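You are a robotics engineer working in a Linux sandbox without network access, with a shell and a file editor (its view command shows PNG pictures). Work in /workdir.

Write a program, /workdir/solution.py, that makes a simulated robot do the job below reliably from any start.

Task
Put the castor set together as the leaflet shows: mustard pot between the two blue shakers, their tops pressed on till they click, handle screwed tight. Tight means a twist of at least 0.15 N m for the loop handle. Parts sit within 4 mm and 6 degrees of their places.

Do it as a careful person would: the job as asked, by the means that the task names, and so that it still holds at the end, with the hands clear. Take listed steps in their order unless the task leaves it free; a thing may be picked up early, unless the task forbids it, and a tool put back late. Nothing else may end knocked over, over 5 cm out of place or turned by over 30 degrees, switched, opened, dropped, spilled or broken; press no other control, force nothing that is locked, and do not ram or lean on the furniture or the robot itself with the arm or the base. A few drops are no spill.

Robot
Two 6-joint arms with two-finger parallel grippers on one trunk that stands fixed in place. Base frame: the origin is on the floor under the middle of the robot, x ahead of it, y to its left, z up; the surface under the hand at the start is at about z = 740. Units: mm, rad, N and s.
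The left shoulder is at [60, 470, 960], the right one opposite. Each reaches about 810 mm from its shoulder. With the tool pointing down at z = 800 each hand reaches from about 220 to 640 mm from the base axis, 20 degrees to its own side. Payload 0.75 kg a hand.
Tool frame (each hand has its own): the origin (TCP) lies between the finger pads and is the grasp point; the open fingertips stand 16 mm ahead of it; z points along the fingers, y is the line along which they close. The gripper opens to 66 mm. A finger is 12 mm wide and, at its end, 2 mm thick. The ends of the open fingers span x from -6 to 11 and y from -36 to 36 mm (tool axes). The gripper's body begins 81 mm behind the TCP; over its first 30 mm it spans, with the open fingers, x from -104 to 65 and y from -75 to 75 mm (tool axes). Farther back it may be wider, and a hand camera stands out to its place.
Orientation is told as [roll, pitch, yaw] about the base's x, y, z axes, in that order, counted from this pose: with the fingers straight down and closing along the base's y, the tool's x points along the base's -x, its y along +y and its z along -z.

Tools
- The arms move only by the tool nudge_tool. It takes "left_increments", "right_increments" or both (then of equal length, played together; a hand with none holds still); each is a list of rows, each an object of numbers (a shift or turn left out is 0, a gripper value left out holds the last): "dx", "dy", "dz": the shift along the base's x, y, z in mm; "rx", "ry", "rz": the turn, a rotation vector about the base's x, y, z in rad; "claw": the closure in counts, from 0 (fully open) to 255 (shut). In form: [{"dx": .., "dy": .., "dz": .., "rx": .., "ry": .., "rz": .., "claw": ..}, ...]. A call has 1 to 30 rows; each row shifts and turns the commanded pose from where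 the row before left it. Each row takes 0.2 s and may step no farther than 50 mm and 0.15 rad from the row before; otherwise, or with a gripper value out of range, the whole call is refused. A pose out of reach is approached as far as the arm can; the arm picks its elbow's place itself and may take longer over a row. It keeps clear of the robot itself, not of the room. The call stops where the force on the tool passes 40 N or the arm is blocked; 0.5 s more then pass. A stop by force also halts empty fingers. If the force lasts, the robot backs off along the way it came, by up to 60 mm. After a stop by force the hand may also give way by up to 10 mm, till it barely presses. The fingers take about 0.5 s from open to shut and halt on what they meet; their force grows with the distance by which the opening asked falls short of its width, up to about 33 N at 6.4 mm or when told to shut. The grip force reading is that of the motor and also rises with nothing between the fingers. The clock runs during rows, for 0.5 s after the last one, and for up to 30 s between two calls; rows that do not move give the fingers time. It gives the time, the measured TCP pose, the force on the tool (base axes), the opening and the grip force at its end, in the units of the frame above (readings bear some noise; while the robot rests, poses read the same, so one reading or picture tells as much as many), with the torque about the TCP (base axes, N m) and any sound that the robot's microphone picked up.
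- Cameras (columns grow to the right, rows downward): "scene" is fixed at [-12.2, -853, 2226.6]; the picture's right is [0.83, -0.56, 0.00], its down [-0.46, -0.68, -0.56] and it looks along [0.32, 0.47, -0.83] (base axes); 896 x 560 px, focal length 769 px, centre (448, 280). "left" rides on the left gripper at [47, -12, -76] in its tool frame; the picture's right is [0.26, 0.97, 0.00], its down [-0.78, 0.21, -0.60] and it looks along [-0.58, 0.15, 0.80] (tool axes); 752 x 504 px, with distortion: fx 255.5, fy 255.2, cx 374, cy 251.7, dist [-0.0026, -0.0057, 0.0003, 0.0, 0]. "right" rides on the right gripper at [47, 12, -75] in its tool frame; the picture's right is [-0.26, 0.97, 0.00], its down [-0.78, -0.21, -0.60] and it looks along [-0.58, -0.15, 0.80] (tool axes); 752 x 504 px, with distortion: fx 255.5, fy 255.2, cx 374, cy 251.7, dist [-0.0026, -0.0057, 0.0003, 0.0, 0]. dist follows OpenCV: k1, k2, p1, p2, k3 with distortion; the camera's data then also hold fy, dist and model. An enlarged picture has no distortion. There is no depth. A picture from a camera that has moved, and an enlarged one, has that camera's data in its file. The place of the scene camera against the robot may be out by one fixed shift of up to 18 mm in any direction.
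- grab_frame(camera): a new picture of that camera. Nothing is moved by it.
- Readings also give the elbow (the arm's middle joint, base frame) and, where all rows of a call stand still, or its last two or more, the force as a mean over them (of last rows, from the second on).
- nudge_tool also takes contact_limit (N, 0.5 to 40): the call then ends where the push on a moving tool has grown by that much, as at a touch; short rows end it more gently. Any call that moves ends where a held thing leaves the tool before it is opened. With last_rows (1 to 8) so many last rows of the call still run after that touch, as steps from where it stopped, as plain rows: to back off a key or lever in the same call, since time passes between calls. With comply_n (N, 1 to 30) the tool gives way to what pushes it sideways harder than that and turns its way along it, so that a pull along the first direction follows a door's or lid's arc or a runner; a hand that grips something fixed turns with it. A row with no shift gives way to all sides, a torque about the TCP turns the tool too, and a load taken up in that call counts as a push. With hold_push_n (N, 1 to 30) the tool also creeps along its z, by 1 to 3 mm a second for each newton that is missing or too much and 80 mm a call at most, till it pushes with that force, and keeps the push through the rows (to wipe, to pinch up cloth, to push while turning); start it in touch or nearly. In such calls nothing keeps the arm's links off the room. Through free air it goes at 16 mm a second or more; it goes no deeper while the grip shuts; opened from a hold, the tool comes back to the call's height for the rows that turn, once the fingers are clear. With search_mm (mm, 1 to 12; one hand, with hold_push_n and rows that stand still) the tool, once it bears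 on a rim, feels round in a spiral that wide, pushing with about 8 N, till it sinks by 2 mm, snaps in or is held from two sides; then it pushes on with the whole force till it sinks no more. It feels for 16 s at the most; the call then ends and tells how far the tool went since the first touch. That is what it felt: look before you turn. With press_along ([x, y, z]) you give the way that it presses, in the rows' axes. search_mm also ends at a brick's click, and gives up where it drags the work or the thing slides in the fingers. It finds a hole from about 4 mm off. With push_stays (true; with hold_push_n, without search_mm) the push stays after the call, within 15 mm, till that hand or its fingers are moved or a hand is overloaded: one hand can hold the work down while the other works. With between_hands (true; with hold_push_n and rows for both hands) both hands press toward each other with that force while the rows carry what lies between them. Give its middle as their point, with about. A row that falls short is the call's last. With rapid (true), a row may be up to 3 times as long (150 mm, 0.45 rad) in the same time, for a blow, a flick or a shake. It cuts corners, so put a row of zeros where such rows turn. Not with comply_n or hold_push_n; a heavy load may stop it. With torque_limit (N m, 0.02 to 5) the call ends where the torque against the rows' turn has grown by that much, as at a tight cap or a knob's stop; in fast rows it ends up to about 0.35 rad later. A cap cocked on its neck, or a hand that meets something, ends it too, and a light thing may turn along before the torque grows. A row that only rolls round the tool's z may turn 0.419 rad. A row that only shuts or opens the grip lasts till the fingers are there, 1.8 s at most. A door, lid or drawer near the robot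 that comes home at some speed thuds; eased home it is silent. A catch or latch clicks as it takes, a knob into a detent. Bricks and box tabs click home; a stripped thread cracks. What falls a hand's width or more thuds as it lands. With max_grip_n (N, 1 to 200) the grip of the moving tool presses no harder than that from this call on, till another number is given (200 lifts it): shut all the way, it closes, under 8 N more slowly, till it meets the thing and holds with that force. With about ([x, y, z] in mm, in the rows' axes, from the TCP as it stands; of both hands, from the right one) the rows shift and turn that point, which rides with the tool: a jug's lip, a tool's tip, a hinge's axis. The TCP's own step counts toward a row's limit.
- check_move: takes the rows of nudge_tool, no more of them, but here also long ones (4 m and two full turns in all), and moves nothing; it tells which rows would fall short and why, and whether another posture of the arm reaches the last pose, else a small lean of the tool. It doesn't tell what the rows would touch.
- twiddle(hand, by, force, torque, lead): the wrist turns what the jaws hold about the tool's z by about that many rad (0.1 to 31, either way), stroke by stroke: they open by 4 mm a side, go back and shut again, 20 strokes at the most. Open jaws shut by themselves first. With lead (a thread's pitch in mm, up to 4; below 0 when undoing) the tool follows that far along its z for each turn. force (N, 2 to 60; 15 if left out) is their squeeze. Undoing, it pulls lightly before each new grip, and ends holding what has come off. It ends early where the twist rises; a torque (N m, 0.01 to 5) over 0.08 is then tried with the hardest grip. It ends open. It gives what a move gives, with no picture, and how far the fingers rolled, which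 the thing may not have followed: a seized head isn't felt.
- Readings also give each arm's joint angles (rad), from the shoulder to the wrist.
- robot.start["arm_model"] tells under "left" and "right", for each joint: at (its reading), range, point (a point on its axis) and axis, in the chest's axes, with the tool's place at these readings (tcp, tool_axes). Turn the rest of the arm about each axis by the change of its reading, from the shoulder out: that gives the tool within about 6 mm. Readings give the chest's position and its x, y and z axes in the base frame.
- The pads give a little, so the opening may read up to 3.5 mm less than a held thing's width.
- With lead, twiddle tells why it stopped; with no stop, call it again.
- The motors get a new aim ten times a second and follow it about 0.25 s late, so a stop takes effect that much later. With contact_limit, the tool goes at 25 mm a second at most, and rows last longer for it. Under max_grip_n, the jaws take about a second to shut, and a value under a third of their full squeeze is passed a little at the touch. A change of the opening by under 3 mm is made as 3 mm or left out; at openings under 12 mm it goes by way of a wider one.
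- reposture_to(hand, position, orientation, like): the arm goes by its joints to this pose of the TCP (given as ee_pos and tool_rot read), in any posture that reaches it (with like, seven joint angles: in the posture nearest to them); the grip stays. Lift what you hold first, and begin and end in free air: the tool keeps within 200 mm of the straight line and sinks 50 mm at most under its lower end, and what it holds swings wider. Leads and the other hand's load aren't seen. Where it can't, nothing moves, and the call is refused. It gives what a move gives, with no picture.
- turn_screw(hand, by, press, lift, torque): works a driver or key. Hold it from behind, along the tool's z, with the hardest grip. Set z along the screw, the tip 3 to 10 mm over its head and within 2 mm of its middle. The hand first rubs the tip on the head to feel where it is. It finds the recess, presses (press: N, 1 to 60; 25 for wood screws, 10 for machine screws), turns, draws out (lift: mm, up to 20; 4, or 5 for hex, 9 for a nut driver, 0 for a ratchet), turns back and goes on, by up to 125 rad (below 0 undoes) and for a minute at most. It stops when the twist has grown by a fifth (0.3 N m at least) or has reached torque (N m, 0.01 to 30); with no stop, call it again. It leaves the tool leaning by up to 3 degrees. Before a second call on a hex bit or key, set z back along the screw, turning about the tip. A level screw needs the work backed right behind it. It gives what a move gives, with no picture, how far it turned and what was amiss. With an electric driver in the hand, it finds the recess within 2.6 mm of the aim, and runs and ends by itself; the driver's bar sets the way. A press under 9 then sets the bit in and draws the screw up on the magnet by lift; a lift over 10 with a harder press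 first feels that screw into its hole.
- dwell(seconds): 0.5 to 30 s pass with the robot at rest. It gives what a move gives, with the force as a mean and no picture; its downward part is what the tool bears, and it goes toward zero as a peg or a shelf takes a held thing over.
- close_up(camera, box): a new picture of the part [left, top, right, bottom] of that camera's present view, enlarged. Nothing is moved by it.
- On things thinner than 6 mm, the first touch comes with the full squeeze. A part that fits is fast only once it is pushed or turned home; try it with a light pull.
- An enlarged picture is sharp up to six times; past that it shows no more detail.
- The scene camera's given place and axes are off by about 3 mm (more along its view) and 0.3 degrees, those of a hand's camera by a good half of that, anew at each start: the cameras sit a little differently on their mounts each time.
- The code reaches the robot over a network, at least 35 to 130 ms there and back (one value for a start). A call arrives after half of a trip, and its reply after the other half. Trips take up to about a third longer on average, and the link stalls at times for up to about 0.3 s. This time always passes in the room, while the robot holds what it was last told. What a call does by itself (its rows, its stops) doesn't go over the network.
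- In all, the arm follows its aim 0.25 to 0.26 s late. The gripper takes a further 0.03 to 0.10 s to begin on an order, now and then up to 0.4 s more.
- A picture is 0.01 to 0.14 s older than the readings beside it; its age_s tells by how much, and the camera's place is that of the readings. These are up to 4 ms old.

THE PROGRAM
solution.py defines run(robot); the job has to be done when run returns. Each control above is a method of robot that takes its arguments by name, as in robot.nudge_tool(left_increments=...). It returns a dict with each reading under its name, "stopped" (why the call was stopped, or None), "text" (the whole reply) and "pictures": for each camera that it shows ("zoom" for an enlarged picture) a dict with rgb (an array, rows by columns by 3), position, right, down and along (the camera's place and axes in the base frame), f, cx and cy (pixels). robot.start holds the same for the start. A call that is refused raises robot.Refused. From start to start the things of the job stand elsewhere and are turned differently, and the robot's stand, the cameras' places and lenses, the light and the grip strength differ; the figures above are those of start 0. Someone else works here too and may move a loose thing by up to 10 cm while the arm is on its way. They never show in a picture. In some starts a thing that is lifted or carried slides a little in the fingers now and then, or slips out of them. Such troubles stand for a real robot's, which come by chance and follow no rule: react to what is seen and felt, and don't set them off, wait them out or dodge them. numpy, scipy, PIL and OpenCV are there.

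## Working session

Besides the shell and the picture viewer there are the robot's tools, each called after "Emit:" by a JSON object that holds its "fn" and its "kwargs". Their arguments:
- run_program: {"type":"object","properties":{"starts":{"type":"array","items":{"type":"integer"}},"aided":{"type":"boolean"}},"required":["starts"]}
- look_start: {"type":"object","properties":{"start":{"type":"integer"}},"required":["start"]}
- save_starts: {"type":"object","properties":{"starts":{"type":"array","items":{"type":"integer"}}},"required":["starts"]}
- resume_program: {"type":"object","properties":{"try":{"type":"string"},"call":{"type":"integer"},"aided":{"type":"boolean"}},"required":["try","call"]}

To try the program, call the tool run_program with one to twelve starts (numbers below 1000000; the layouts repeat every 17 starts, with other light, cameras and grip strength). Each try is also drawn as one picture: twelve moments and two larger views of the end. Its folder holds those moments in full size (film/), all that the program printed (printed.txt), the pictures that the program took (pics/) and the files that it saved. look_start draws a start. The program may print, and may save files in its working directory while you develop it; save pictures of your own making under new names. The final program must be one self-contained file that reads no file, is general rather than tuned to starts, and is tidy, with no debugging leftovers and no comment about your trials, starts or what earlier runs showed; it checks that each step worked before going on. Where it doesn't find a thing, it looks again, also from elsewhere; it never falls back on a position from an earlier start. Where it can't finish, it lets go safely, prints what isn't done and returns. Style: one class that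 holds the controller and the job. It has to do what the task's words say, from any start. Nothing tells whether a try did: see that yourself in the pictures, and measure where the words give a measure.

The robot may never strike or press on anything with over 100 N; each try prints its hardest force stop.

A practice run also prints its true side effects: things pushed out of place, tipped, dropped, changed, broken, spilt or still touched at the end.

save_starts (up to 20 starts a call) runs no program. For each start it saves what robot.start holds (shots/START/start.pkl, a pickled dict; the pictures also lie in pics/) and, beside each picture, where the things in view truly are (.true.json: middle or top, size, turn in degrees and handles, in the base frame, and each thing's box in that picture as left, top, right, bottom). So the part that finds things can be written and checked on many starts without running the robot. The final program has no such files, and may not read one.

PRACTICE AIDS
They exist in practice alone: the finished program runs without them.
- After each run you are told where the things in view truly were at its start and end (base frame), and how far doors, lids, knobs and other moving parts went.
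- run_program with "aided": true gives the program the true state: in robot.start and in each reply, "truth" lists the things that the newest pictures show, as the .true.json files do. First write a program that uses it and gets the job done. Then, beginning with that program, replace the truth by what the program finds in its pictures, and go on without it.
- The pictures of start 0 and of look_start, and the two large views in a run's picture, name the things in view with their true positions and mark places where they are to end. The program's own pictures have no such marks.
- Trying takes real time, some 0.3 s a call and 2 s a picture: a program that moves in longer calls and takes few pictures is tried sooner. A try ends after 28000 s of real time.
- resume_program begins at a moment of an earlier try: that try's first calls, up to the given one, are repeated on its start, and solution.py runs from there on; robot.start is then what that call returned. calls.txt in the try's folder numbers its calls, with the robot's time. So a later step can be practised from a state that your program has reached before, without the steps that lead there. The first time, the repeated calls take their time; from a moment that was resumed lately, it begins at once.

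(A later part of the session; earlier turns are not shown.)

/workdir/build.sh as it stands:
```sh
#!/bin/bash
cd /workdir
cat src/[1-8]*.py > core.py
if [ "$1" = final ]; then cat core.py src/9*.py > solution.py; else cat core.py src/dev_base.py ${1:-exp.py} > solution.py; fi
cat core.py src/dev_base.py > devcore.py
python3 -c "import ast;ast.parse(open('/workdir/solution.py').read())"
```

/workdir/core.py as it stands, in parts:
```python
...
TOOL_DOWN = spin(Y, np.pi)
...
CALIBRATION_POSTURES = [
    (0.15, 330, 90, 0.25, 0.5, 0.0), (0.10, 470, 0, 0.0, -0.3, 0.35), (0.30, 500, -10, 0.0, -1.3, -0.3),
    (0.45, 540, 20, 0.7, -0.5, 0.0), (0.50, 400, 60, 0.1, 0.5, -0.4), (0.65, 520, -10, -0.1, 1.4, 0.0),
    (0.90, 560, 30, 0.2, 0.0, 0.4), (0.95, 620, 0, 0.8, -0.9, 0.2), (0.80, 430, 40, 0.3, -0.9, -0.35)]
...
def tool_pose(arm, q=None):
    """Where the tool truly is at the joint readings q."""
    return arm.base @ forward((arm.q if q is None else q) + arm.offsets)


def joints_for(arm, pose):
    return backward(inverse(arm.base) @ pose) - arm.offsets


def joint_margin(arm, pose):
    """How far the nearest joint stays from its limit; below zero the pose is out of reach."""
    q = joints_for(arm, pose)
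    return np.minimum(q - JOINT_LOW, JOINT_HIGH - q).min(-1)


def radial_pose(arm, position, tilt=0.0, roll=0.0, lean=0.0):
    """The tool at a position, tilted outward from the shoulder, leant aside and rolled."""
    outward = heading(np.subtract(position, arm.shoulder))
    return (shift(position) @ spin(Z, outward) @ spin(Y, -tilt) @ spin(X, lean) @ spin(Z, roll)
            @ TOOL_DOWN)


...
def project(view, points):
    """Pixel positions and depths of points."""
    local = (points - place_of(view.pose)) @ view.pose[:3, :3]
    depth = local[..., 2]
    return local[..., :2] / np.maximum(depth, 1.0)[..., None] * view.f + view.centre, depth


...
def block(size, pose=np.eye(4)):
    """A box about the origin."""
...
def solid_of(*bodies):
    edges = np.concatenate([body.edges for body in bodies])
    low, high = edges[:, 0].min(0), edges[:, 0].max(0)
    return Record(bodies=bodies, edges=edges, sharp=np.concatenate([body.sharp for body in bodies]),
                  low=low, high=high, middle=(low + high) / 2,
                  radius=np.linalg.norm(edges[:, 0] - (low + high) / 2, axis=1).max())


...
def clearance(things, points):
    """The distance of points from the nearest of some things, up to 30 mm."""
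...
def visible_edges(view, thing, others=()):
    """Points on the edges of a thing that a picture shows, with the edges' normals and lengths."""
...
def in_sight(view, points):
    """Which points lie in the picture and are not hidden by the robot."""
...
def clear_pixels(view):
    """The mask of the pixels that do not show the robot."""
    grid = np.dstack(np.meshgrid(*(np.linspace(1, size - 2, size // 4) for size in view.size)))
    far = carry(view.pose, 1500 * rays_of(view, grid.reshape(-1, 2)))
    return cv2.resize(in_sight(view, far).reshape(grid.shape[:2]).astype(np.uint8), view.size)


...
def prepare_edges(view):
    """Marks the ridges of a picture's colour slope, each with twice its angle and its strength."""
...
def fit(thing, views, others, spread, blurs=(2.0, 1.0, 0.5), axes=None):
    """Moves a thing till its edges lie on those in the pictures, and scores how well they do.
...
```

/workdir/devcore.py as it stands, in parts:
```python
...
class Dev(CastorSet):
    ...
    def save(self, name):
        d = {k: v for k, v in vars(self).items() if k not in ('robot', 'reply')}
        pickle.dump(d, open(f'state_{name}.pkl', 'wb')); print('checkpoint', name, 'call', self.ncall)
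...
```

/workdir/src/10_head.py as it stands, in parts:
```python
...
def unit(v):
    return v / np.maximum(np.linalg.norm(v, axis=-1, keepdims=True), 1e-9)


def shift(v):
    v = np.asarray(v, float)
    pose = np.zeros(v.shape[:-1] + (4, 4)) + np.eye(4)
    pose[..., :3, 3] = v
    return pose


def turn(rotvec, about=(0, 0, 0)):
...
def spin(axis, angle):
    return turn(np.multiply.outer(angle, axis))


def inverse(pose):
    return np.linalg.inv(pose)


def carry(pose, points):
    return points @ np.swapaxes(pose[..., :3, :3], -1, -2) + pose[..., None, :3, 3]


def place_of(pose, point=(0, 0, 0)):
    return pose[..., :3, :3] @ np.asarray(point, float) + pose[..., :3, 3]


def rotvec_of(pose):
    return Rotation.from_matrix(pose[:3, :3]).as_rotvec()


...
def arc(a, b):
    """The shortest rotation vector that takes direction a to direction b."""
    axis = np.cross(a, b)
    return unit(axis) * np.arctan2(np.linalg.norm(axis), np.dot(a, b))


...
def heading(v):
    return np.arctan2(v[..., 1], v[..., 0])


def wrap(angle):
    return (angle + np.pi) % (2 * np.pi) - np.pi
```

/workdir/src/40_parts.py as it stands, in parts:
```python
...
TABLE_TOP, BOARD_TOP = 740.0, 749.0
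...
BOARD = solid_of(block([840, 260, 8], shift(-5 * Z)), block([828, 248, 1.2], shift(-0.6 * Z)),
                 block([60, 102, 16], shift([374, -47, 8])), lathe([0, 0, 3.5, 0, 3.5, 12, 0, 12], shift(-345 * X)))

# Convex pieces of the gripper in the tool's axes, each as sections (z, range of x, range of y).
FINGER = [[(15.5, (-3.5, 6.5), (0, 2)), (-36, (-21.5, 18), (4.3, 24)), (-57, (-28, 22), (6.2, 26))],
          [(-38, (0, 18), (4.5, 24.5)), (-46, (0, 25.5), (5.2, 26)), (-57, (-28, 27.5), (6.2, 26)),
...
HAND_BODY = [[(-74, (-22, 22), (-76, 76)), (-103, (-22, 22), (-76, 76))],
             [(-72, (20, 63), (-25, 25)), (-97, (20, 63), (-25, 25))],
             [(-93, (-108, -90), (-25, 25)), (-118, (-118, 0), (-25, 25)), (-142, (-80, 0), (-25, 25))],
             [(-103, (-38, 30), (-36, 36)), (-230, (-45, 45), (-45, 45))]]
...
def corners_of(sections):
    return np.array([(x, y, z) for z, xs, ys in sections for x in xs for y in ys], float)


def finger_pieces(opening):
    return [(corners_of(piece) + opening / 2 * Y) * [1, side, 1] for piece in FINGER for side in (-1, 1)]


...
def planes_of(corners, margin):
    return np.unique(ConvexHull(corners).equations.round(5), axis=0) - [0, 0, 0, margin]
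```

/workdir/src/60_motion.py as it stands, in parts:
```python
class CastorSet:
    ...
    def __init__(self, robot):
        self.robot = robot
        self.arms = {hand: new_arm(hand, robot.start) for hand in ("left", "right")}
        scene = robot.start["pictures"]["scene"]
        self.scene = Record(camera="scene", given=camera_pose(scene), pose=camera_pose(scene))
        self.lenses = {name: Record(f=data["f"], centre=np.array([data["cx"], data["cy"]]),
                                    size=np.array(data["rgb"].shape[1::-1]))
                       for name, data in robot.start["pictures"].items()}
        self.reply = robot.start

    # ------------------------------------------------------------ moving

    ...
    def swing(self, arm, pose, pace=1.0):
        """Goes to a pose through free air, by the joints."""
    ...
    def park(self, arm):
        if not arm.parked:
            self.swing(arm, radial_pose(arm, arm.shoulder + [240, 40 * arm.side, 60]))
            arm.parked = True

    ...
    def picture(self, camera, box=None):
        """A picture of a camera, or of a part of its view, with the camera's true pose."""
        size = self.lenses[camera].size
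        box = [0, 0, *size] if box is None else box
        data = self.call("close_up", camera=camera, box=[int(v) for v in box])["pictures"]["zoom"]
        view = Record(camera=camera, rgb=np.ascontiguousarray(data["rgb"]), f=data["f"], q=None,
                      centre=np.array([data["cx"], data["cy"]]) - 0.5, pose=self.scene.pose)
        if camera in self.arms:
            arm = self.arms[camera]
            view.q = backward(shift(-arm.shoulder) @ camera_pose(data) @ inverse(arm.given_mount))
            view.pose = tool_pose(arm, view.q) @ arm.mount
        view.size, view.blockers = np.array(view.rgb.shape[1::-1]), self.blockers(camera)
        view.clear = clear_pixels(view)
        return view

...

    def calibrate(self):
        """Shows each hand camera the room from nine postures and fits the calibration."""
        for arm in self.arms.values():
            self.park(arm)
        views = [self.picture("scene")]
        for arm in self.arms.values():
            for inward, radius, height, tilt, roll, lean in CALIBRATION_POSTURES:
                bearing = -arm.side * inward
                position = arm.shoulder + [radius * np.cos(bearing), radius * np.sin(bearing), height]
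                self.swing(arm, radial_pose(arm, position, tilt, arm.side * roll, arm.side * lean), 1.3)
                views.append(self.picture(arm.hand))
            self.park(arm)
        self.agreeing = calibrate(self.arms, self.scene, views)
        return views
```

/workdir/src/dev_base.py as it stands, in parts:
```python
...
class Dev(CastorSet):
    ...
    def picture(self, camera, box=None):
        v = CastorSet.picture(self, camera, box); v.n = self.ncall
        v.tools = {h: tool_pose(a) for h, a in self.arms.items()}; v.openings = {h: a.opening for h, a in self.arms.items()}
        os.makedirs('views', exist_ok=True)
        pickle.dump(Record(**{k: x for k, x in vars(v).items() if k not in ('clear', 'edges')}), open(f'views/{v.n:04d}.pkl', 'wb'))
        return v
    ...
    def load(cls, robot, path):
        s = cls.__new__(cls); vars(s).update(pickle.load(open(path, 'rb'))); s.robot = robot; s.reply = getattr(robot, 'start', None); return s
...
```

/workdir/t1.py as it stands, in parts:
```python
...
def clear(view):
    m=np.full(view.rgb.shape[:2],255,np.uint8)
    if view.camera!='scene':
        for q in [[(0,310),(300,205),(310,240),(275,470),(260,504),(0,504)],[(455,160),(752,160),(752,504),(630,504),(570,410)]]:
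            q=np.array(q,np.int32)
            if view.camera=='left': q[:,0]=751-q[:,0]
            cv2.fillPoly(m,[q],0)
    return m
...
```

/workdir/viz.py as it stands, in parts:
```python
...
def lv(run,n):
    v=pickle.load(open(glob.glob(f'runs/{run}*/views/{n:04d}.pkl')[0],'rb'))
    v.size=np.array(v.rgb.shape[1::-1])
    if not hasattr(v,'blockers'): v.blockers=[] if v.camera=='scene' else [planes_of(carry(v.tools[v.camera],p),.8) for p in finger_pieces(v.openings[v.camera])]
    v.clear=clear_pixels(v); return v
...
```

View /workdir/v/a.png

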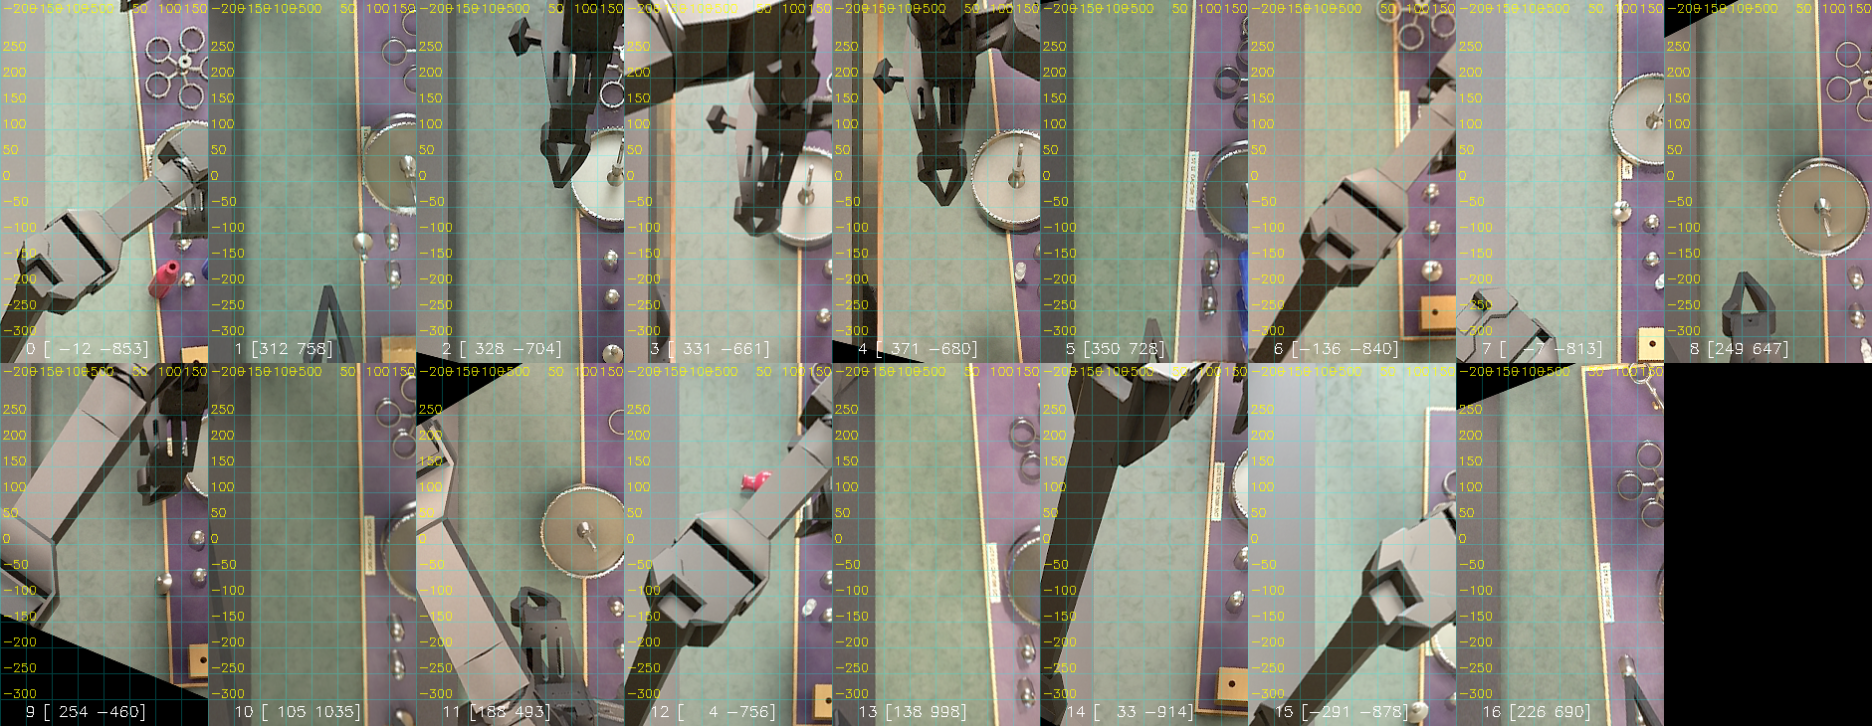

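```bash
cd /workdir
python3 - <<'E'
s=open('src/40_parts.py').read()
s=s.replace('''
# Convex pieces''','''LEAFLET = solid_of(block([3, 420, 300], spin(Y, np.pi / 6) @ shift([1.5, 0, 150])))
FURNITURE = solid_of(block([1000, 1600, 40], shift([500, 0, TABLE_TOP - 20])),
                     block([400, 1400, 45], shift([-22, 0, 812])))

# Convex pieces''')
s+='''def hand_points(opening):
    """Points all over the hand, closer together at the fingers, in the tool's axes."""
    def scattered(corners, spacing):
        shares = np.array([(a, b, 12 - a - b) for a in range(13) for b in range(13 - a)]) / 12
        points = np.r_[corners, (shares @ corners[ConvexHull(corners).simplices]).reshape(-1, 3)]
        cells = np.round(points / (spacing + 0.1 * (15.5 - points[:, 2:])))
        return np.r_[corners, points[np.unique(cells, axis=0, return_index=True)[1]]]

    return np.concatenate([scattered(piece, 3) for piece in finger_pieces(opening)]
                          + [scattered(corners_of(piece), 6) for piece in HAND_BODY])


'''
open('src/40_parts.py','w').write(s)
E
cat > src/50_search.py <<'E'
# ---------------------------------------------------------------- searching pictures for shapes

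SIDES = unit(np.array([side for side in product(range(-2, 3), repeat=3) if max(map(abs, side)) == 2], float))
TEMPLATE_SIZE = 48
ANY_EDGE = 8


def templates_of(solid):
    """For each of the SIDES, evenly spread points of the edges seen from there, with their runs."""
    if not hasattr(solid, "templates"):
        solid.templates = []
        for side in SIDES:
            eye = solid.middle + 1000 * side
            view = Record(pose=shift(eye) @ turn(arc(Z + 1e-4, -side)), f=1.0, centre=np.array([5, 5]),
                          size=np.array([11, 11]), blockers=[])
            edges = visible_edges(view, Record(solid=solid, pose=np.eye(4)))
            order = np.argsort(heading(project(view, edges.points)[0] - 5))
            total = np.cumsum((edges.lengths * np.where(edges.outer, 1, 0.4))[order])
            picks = order[np.searchsorted(total, total[-1] * (np.arange(TEMPLATE_SIZE) * 0.618 % 1))]
            solid.templates.append([edges.points[picks], unit(edges.runs[picks])])
        solid.templates = np.array(solid.templates, "f4")
    return solid.templates


def prepare_search(view, known=()):
    """Maps the distance to the nearest edge of each slant, leaving out what known things explain."""
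    view.open = view.clear.copy()
    for thing in known:
        for corners in thing.covers:
            pixels, depth = project(view, carry(thing.pose, corners))
            if (depth > 20).sum() > 2:
                outline = cv2.convexHull(np.clip(pixels[depth > 20], -2e4, 2e4).astype(np.int32))
                cv2.fillPoly(view.open, [outline], 0)
                cv2.polylines(view.open, [outline], True, 0, 7)
    cosine, sine = np.moveaxis(view.ridges, -1, 0)
    strong = (np.hypot(cosine, sine) > 0.5) & (view.open > 0)
    labels, sizes = cv2.connectedComponentsWithStats(strong.astype(np.uint8))[1:3]
    strong &= sizes[labels, cv2.CC_STAT_AREA] > 14
    slant = np.arctan2(sine, cosine)
    masks = [strong & (np.abs(wrap(slant - np.pi * number / 4)) < 0.62) for number in range(8)] + [strong]
    view.gaps = np.array([cv2.distanceTransform((~mask).astype(np.uint8), cv2.DIST_L2, 3).clip(0, 254)
                          for mask in masks], np.uint8)
    view.gaps[:, view.open == 0] = 255
    return view


def edge_gaps(view, points, layers):
    """How far (mm) points are from an edge in some layers of a view's map, and where that is known."""
    pixels, depth = project(view, points)
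    columns, rows = np.moveaxis(pixels + 0.5, -1, 0).astype(int)
    inside = (depth > 20) & (columns >= 0) & (columns < view.size[0]) & (rows >= 0) & (rows < view.size[1])
    gaps = view.gaps[layers, rows * inside, columns * inside]
    return np.maximum(gaps - 1.0, 0) * depth / view.f, inside & (gaps < 255)


def rate(solid, poses, views, tolerance, count=TEMPLATE_SIZE):
    """For many poses, the share of a solid's edges that the pictures show within a tolerance."""
    found, expected = np.zeros(len(poses)), np.zeros(len(poses))
    middles, axes = place_of(poses, solid.middle), poses[:, :3, :3].astype("f4")
    for view in views:
        pixels, depth = project(view, middles)
        slack = (solid.radius * view.f / np.maximum(depth, 20))[:, None]
        shown = np.nonzero((depth > -solid.radius) & ((pixels > -slack) & (pixels < view.size + slack)).all(1))[0]
        towards = np.einsum("nji,nj->ni", axes[shown], place_of(view.pose) - middles[shown])
        template = templates_of(solid)[(towards @ SIDES.T).argmax(1), :, :count]
        points, runs = np.moveaxis(template @ np.swapaxes(axes[shown], 1, 2)[:, None], 1, 0)
        points = points + poses[shown, None, :3, 3]
        along = project(view, points + runs)[0] - project(view, points)[0]
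        gaps, known = edge_gaps(view, points, np.round(heading(along) * 8 / np.pi + 4).astype(int) % 8)
        found[shown] += (known * np.clip(1 - (gaps / tolerance) ** 2, 0, 1)).sum(1)
        expected[shown] += known.sum(1)
    return found / (expected + 0.5 * count)


def best_apart(solid, poses, rates, count, distance):
    """The best-rated poses, leaving out those close to a better one."""
    order = np.argsort(-rates)[:3000]
    ends = carry(poses[order], np.outer([-1, 1], Z) * solid.radius * 0.7 + solid.middle).reshape(-1, 6)
    left, chosen = np.ones(len(order), bool), []
    while left.any() and len(chosen) < count:
        chosen.append(order[left.argmax()])
        left &= np.linalg.norm(ends - ends[left.argmax()], axis=1) > distance
    return poses[chosen]


def search(solid, poses, views, tolerance, freedom=(1, 1, 1, 1, 1, 1)):
    """Narrows many guessed poses down to a few that match the pictures, best first."""
    chance = np.random.default_rng(len(poses))
    rates = np.concatenate([rate(solid, some, views, tolerance, 24)
                            for some in np.array_split(poses, len(poses) // 4000 + 1)])
    for count, share in ((150, 0.8), (60, 0.6), (30, 0.45), (20, 0.3)):
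        poses = np.repeat(best_apart(solid, poses, rates, count, tolerance * 1.5), 40, 0)
        steps = chance.normal(size=(len(poses), 6)) * freedom * 0.45 * share * tolerance
        steps[::40] = 0
        middles = place_of(poses, solid.middle)
        poses = shift(middles + steps[:, :3]) @ turn(1.5 * steps[:, 3:] / solid.radius) @ shift(-middles) @ poses
        rates = rate(solid, poses, views, share * tolerance)
    return best_apart(solid, poses, rates, 8, tolerance * 2)


def find_flat(solid, views, low, high, height):
    """Finds a large thing that stands level within a range of x, y and heading."""
    x, y, yaw = np.random.default_rng(0).uniform(low, high, (12000, 3)).T
    guesses = shift(np.c_[x, y, 0 * x + height]) @ spin(Z, yaw)
    things = [fit(Record(solid=solid, pose=pose), views, [], [4, 4, 3, 0.006, 0.006, 0.01], (3, 2, 1.5, 1))
              for pose in search(solid, guesses, views, 12, (1, 1, 0.3, 0, 0, 1))[:3]]
    return max(things, key=lambda thing: thing.score)


E
python3 - <<'E'
s=open('/workdir/src/60_motion.py').read()
a=s.index('    def calibrate(self):')
s=s[:a]+'''    def tiles(self, camera, spots, grain=0.45):
        """Enlarged pictures, of about grain mm a pixel, of those spots that a camera sees now."""
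        lens, views = self.lenses[camera], []
        arm = self.arms.get(camera)
        whole = Record(pose=tool_pose(arm) @ arm.mount if arm else self.scene.pose,
                       blockers=self.blockers(camera), **vars(lens))
        pixels, depth = project(whole, spots[in_sight(whole, spots)])
        while len(pixels):
            windows = np.clip(np.outer(lens.f * grain / depth, lens.size), lens.size / 6, lens.size)
            inside = (np.abs(pixels - pixels[:, None]) < 0.43 * windows[:, None]).all(-1)
            best = np.argmax(inside @ (1 / inside.sum(0)))
            if views and inside[best].sum() < 5:
                break
            middle = (pixels[inside[best]].min(0) + pixels[inside[best]].max(0)) / 2
            corner = np.clip(middle - windows[best] / 2, 0, lens.size - windows[best])
            views.append(self.picture(camera, [*corner, *(corner + windows[best])]))
            pixels, depth = pixels[~inside[best]], depth[~inside[best]]
        return views

    def look_around(self, spots, wanted, views=(), grain=0.45):
        """Adds hand pictures to some views till the spots have been seen from several sides."""
        views, chance = list(views), self.chance
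        options = []
        for arm in self.arms.values():
            targets = spots[chance.integers(len(spots), size=1500)] + chance.normal(size=(1500, 3)) * [30, 30, 0]
            aims = turn(chance.normal(size=(1500, 3)) * [0.4, 0.4, 0]) @ spin(Z, chance.uniform(-3, 3, 1500)) @ TOOL_DOWN
            poses = shift(targets) @ aims @ shift(np.outer(chance.uniform(-900, -330, 1500) * grain, Z) - [35, 0, 0])
            poses = poses[(joint_margin(arm, poses) > 0.1) & (poses[:, 2, 3] > self.safe_height())] if not arm.held else []
            fingers = [planes_of(carry(inverse(arm.mount), piece), 3) for piece in finger_pieces(arm.opening)]
            lens = Record(pose=np.eye(4), blockers=fingers, **vars(self.lenses[arm.hand]))
            for pose in poses[:150]:
                local = carry(inverse(pose @ arm.mount), spots)
                sharp = np.linalg.norm(local, axis=1) < 1250 * grain
                options.append((arm, pose, in_sight(lens, local) & sharp, unit(place_of(pose @ arm.mount) - spots)))
        while options:
            sights = [unit(place_of(view.pose) - spots) * in_sight(view, spots)[:, None] for view in views]
            need = np.clip(wanted - sum((sight ** 2).sum(1) for sight in sights) + np.zeros(len(spots)), 0, 2)
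            gains = []
            for arm, pose, seen, sight in options:
                nearest = np.max([(sight * other).sum(1) for other in sights] + [0 * need], 0)
                effort = np.abs(joints_for(arm, pose) - arm.q).max() + arm.parked
                gains.append(np.mean(need * seen * np.clip(np.arccos(nearest.clip(0, 1)) / 0.4, 0, 1)) / (1 + 0.15 * effort))
            if max(gains) < 0.05:
                break
            arm, pose, seen, _ = options.pop(np.argmax(gains))
            if self.travel(arm, pose):
                views += self.tiles(arm.hand, spots[seen & (need > 0.01)], grain)
        return views

    def calibrate(self):
        """Shows each hand camera the room from nine postures and fits the calibration."""
        for arm in self.arms.values():
            self.park(arm)
        views = [self.picture("scene")]
        for arm in self.arms.values():
            for inward, radius, height, tilt, roll, lean in CALIBRATION_POSTURES:
                bearing = -arm.side * inward
                position = arm.shoulder + [radius * np.cos(bearing), radius * np.sin(bearing), height]
                self.swing(arm, radial_pose(arm, position, tilt, arm.side * roll, arm.side * lean), 1.3)
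                views.append(self.picture(arm.hand))
            self.park(arm)
        self.agreeing = calibrate(self.arms, self.scene, views)
        return views

    def find_room(self, views):
        """Finds the board and the leaflet, and levels the calibration by the board."""
        for view in views:
            prepare_search(prepare_edges(view))
        board = find_flat(BOARD, views, (430, -250, -1.85), (640, 250, -1.3), BOARD_TOP)
        leaflet = find_flat(LEAFLET, views, (600, -350, -0.4), (850, 350, 0.4), BOARD_TOP - 1)
        level = shift([*place_of(board.pose)[:2], BOARD_TOP]) @ spin(Z, heading(board.pose[:3, 0])) @ inverse(board.pose)
        for item in [board, leaflet, self.scene] + views:
            item.pose = level @ item.pose
        for arm in self.arms.values():
            arm.base = level @ arm.base
        self.board, self.leaflet, self.level = board, leaflet, level
        self.room = [board, leaflet, Record(solid=FURNITURE, pose=np.eye(4))]

    def safe_height(self):
        return 930

    def travel(self, arm, pose):
        if clearance(self.room, carry(tool_pose(arm, np.linspace(arm.q, joints_for(arm, pose), 12)), hand_points(66))).min() < 25:
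            return False
        for other in self.arms.values():
            if other is not arm:
                self.park(other)
        self.swing(arm, pose, 1.3)
        return True

'''
s=s.replace("        self.reply = robot.start\n","        self.reply = robot.start\n        self.chance = np.random.default_rng(0)\n")
s=s.replace('''centre=np.array([data["cx"], data["cy"]]),
''','''centre=np.array([data["cx"], data["cy"]]) - 0.5,
''')
open('/workdir/src/60_motion.py','w').write(s)
s=open('/workdir/src/dev_base.py').read()
s=s.replace("('clear', 'edges')","('clear', 'ridges', 'gaps', 'open')")
open('/workdir/src/dev_base.py','w').write(s)
E
./build.sh; cat > t7.py <<'E'
from viz import *
st=pickle.load(open('runs/007_start2/state_cal.pkl','rb'))
V=[]
for f in sorted(glob.glob('runs/007_start2/views/*.pkl'))[:19]:
    w=lv('007',int(f[-8:-4]))
    if w.camera=='scene': w.pose=st['scene'].pose
    else:
        a=st['arms'][w.camera]; w.pose=tool_pose(a,w.q)@a.mount; w.blockers=[planes_of(carry(tool_pose(a,w.q),p),.8) for p in finger_pieces(66)]; w.clear=clear_pixels(w)
    V.append(w)
d=Dev.load(None,'runs/007_start2/state_cal.pkl'); t0=time.time(); d.find_room(V); print(time.time()-t0,len(hand_points(66)))
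for t in d.room[:2]: print(place_of(t.pose),np.degrees(rotvec_of(t.pose)),t.score)
d.chance=np.random.default_rng(0); N=[]
def pic(camera,box):
    L=d.lenses[camera]; a=d.arms.get(camera); k=L.size[0]/(box[2]-box[0]); N.append((camera,np.round(box)))
    return Record(pose=tool_pose(a)@a.mount if a else d.scene.pose,f=L.f*k,centre=(L.centre-box[:2])*k,size=L.size,blockers=d.blockers(camera))
def sw(arm,pose,pace=1): arm.q=joints_for(arm,pose); arm.parked=False; print(arm.hand,place_of(pose),arm.q)
d.picture=pic; d.swing=sw
spots=carry(d.board.pose,np.array([(x,y,10) for x in range(-520,521,40) for y in range(-240,241,40)]))
t0=time.time(); W=d.tiles('scene',spots,.5); print(len(W)); W=d.look_around(spots,3.5,W); print(len(W),time.time()-t0)
print(sum(in_sight(v,spots).astype(int) for v in W).reshape(27,13).T[::-1])
E
python3 t7.py
```

```text
18.20523238182068 665
[523.75 -33.02 749.  ] [  0.    -0.   -88.42] 0.6287720113776928
[705.94 -92.83 746.83] [0.15 0.04 2.89] 0.6573412856893082
5
right [ 385.81 -202.81  944.24] [ 0.87  0.44  1.42 -0.4   1.56 -0.46]
right [ 477.15 -253.12 1081.19] [0.35 0.49 0.82 0.32 1.88 0.15]
right [ 300.  -509.9 1019.9] [-0.17 -0.37  2.07  0.01  1.42 -0.06]
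left [ 337.47  237.23 1056.38] [-1.01  0.05  1.64  0.59  1.6   1.08]
left [500.34  15.55 945.03] [-0.91  0.75  0.91  0.42  1.05  1.89]
left [ 300.   510.1 1019.9] [ 0.18 -0.38  2.08 -0.02  1.41 -0.04]
right [ 237.31 -411.97  999.27] [ 0.6  -0.49  2.26 -0.25  1.48 -1.36]
right [ 300.  -509.9 1019.9] [-0.17 -0.37  2.07  0.01  1.42 -0.06]
left [ 324.38  434.01 1037.94] [ 0.21 -0.23  1.98 -0.48  1.57  0.52]
left [ 300.   510.1 1019.9] [ 0.18 -0.38  2.08 -0.02  1.41 -0.04]
right [ 436.44 -678.55 1059.08] [-0.57  0.45  0.96  0.16  1.97 -1.22]
right [ 300.  -509.9 1019.9] [-0.17 -0.37  2.07  0.01  1.42 -0.06]
left [ 428.61   67.65 1036.54] [-0.64  0.51  1.01 -0.55  1.41 -0.86]
35 1.935713291168213
[[2 3 3 4 3 3 3 3 5 4 5 4 3 3 5 5 5 5 4 4 3 3 4 4 4 3 3]
 [3 4 4 4 4 4 5 3 5 6 6 3 5 5 5 5 5 5 5 4 5 4 5 5 4 4 3]
 [3 4 4 4 4 4 4 4 7 7 6 4 6 6 7 5 6 5 6 7 5 5 5 4 4 3 3]
 [3 3 4 4 4 5 4 5 7 8 6 4 7 7 8 8 7 6 5 5 6 6 6 6 5 3 3]
 [3 4 4 4 4 4 4 5 8 7 5 4 4 7 8 7 8 6 5 6 5 7 6 6 7 6 4]
 [2 3 4 5 6 4 4 6 6 8 5 4 4 7 6 5 7 7 5 5 5 8 8 7 6 6 4]
 [3 4 5 4 5 4 4 6 9 7 5 5 5 4 5 4 4 3 4 4 4 8 8 8 7 5 3]
 [4 4 4 5 4 4 5 6 8 9 7 8 7 6 5 5 6 5 3 5 6 8 9 9 8 5 3]
 [4 5 5 5 5 5 6 6 6 5 5 7 7 8 6 7 7 6 4 3 5 8 8 8 5 6 4]
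 [4 4 4 5 4 5 5 5 5 6 5 7 6 6 5 4 4 6 6 3 4 7 8 5 5 5 3]
 [4 4 4 4 4 4 4 5 4 5 5 7 7 6 6 4 5 7 5 4 4 6 6 5 5 4 3]
 [4 4 4 4 3 5 5 3 3 3 4 5 5 5 4 4 5 6 6 5 4 5 5 4 4 3 2]
 [3 3 3 2 2 2 4 3 3 3 2 4 4 4 4 3 2 4 5 4 3 2 3 2 2 2 2]]
```

```bash
cd /workdir; python3 - <<'E'
s=open('/workdir/src/60_motion.py').read()
s=s.replace('''            sights = [unit(place_of(view.pose) - spots) * in_sight(view, spots)[:, None] for view in views]
''','''            covered = {}
            for view in views:
                eye = tuple(place_of(view.pose).round())
                covered[eye] = covered.get(eye, False) | in_sight(view, spots)
            sights = [unit(eye - spots) * seen[:, None] for eye, seen in covered.items()]
''').replace("+ arm.parked\n","+ 5 * arm.parked\n")
open('/workdir/src/60_motion.py','w').write(s)
E
cat > exp.py <<'E'
def run(robot):
    d=Dev(robot); pickle.dump(robot.start['truth'],open('truth.pkl','wb'))
    views=d.calibrate(); d.find_room(views)
    print(d.agreeing,place_of(d.board.pose),round(d.board.score,2),place_of(d.leaflet.pose),round(d.leaflet.score,2),np.degrees(rotvec_of(d.level)),place_of(d.level,[500,0,750]))
    spots=carry(d.board.pose,np.array([(x,y,10) for x in range(-520,521,40) for y in range(-240,241,40)]))
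    W=d.look_around(spots,3.5,d.tiles('scene',spots,.5))
    for a in d.arms.values(): d.park(a)
    d.cal=[v.n for v in views]; d.sur=[v.n for v in W]; print(len(W)); d.save('sur'); pickle.dump(d.truth,open('truth2.pkl','wb'))
E
./build.sh
```

```text
(no output)
```

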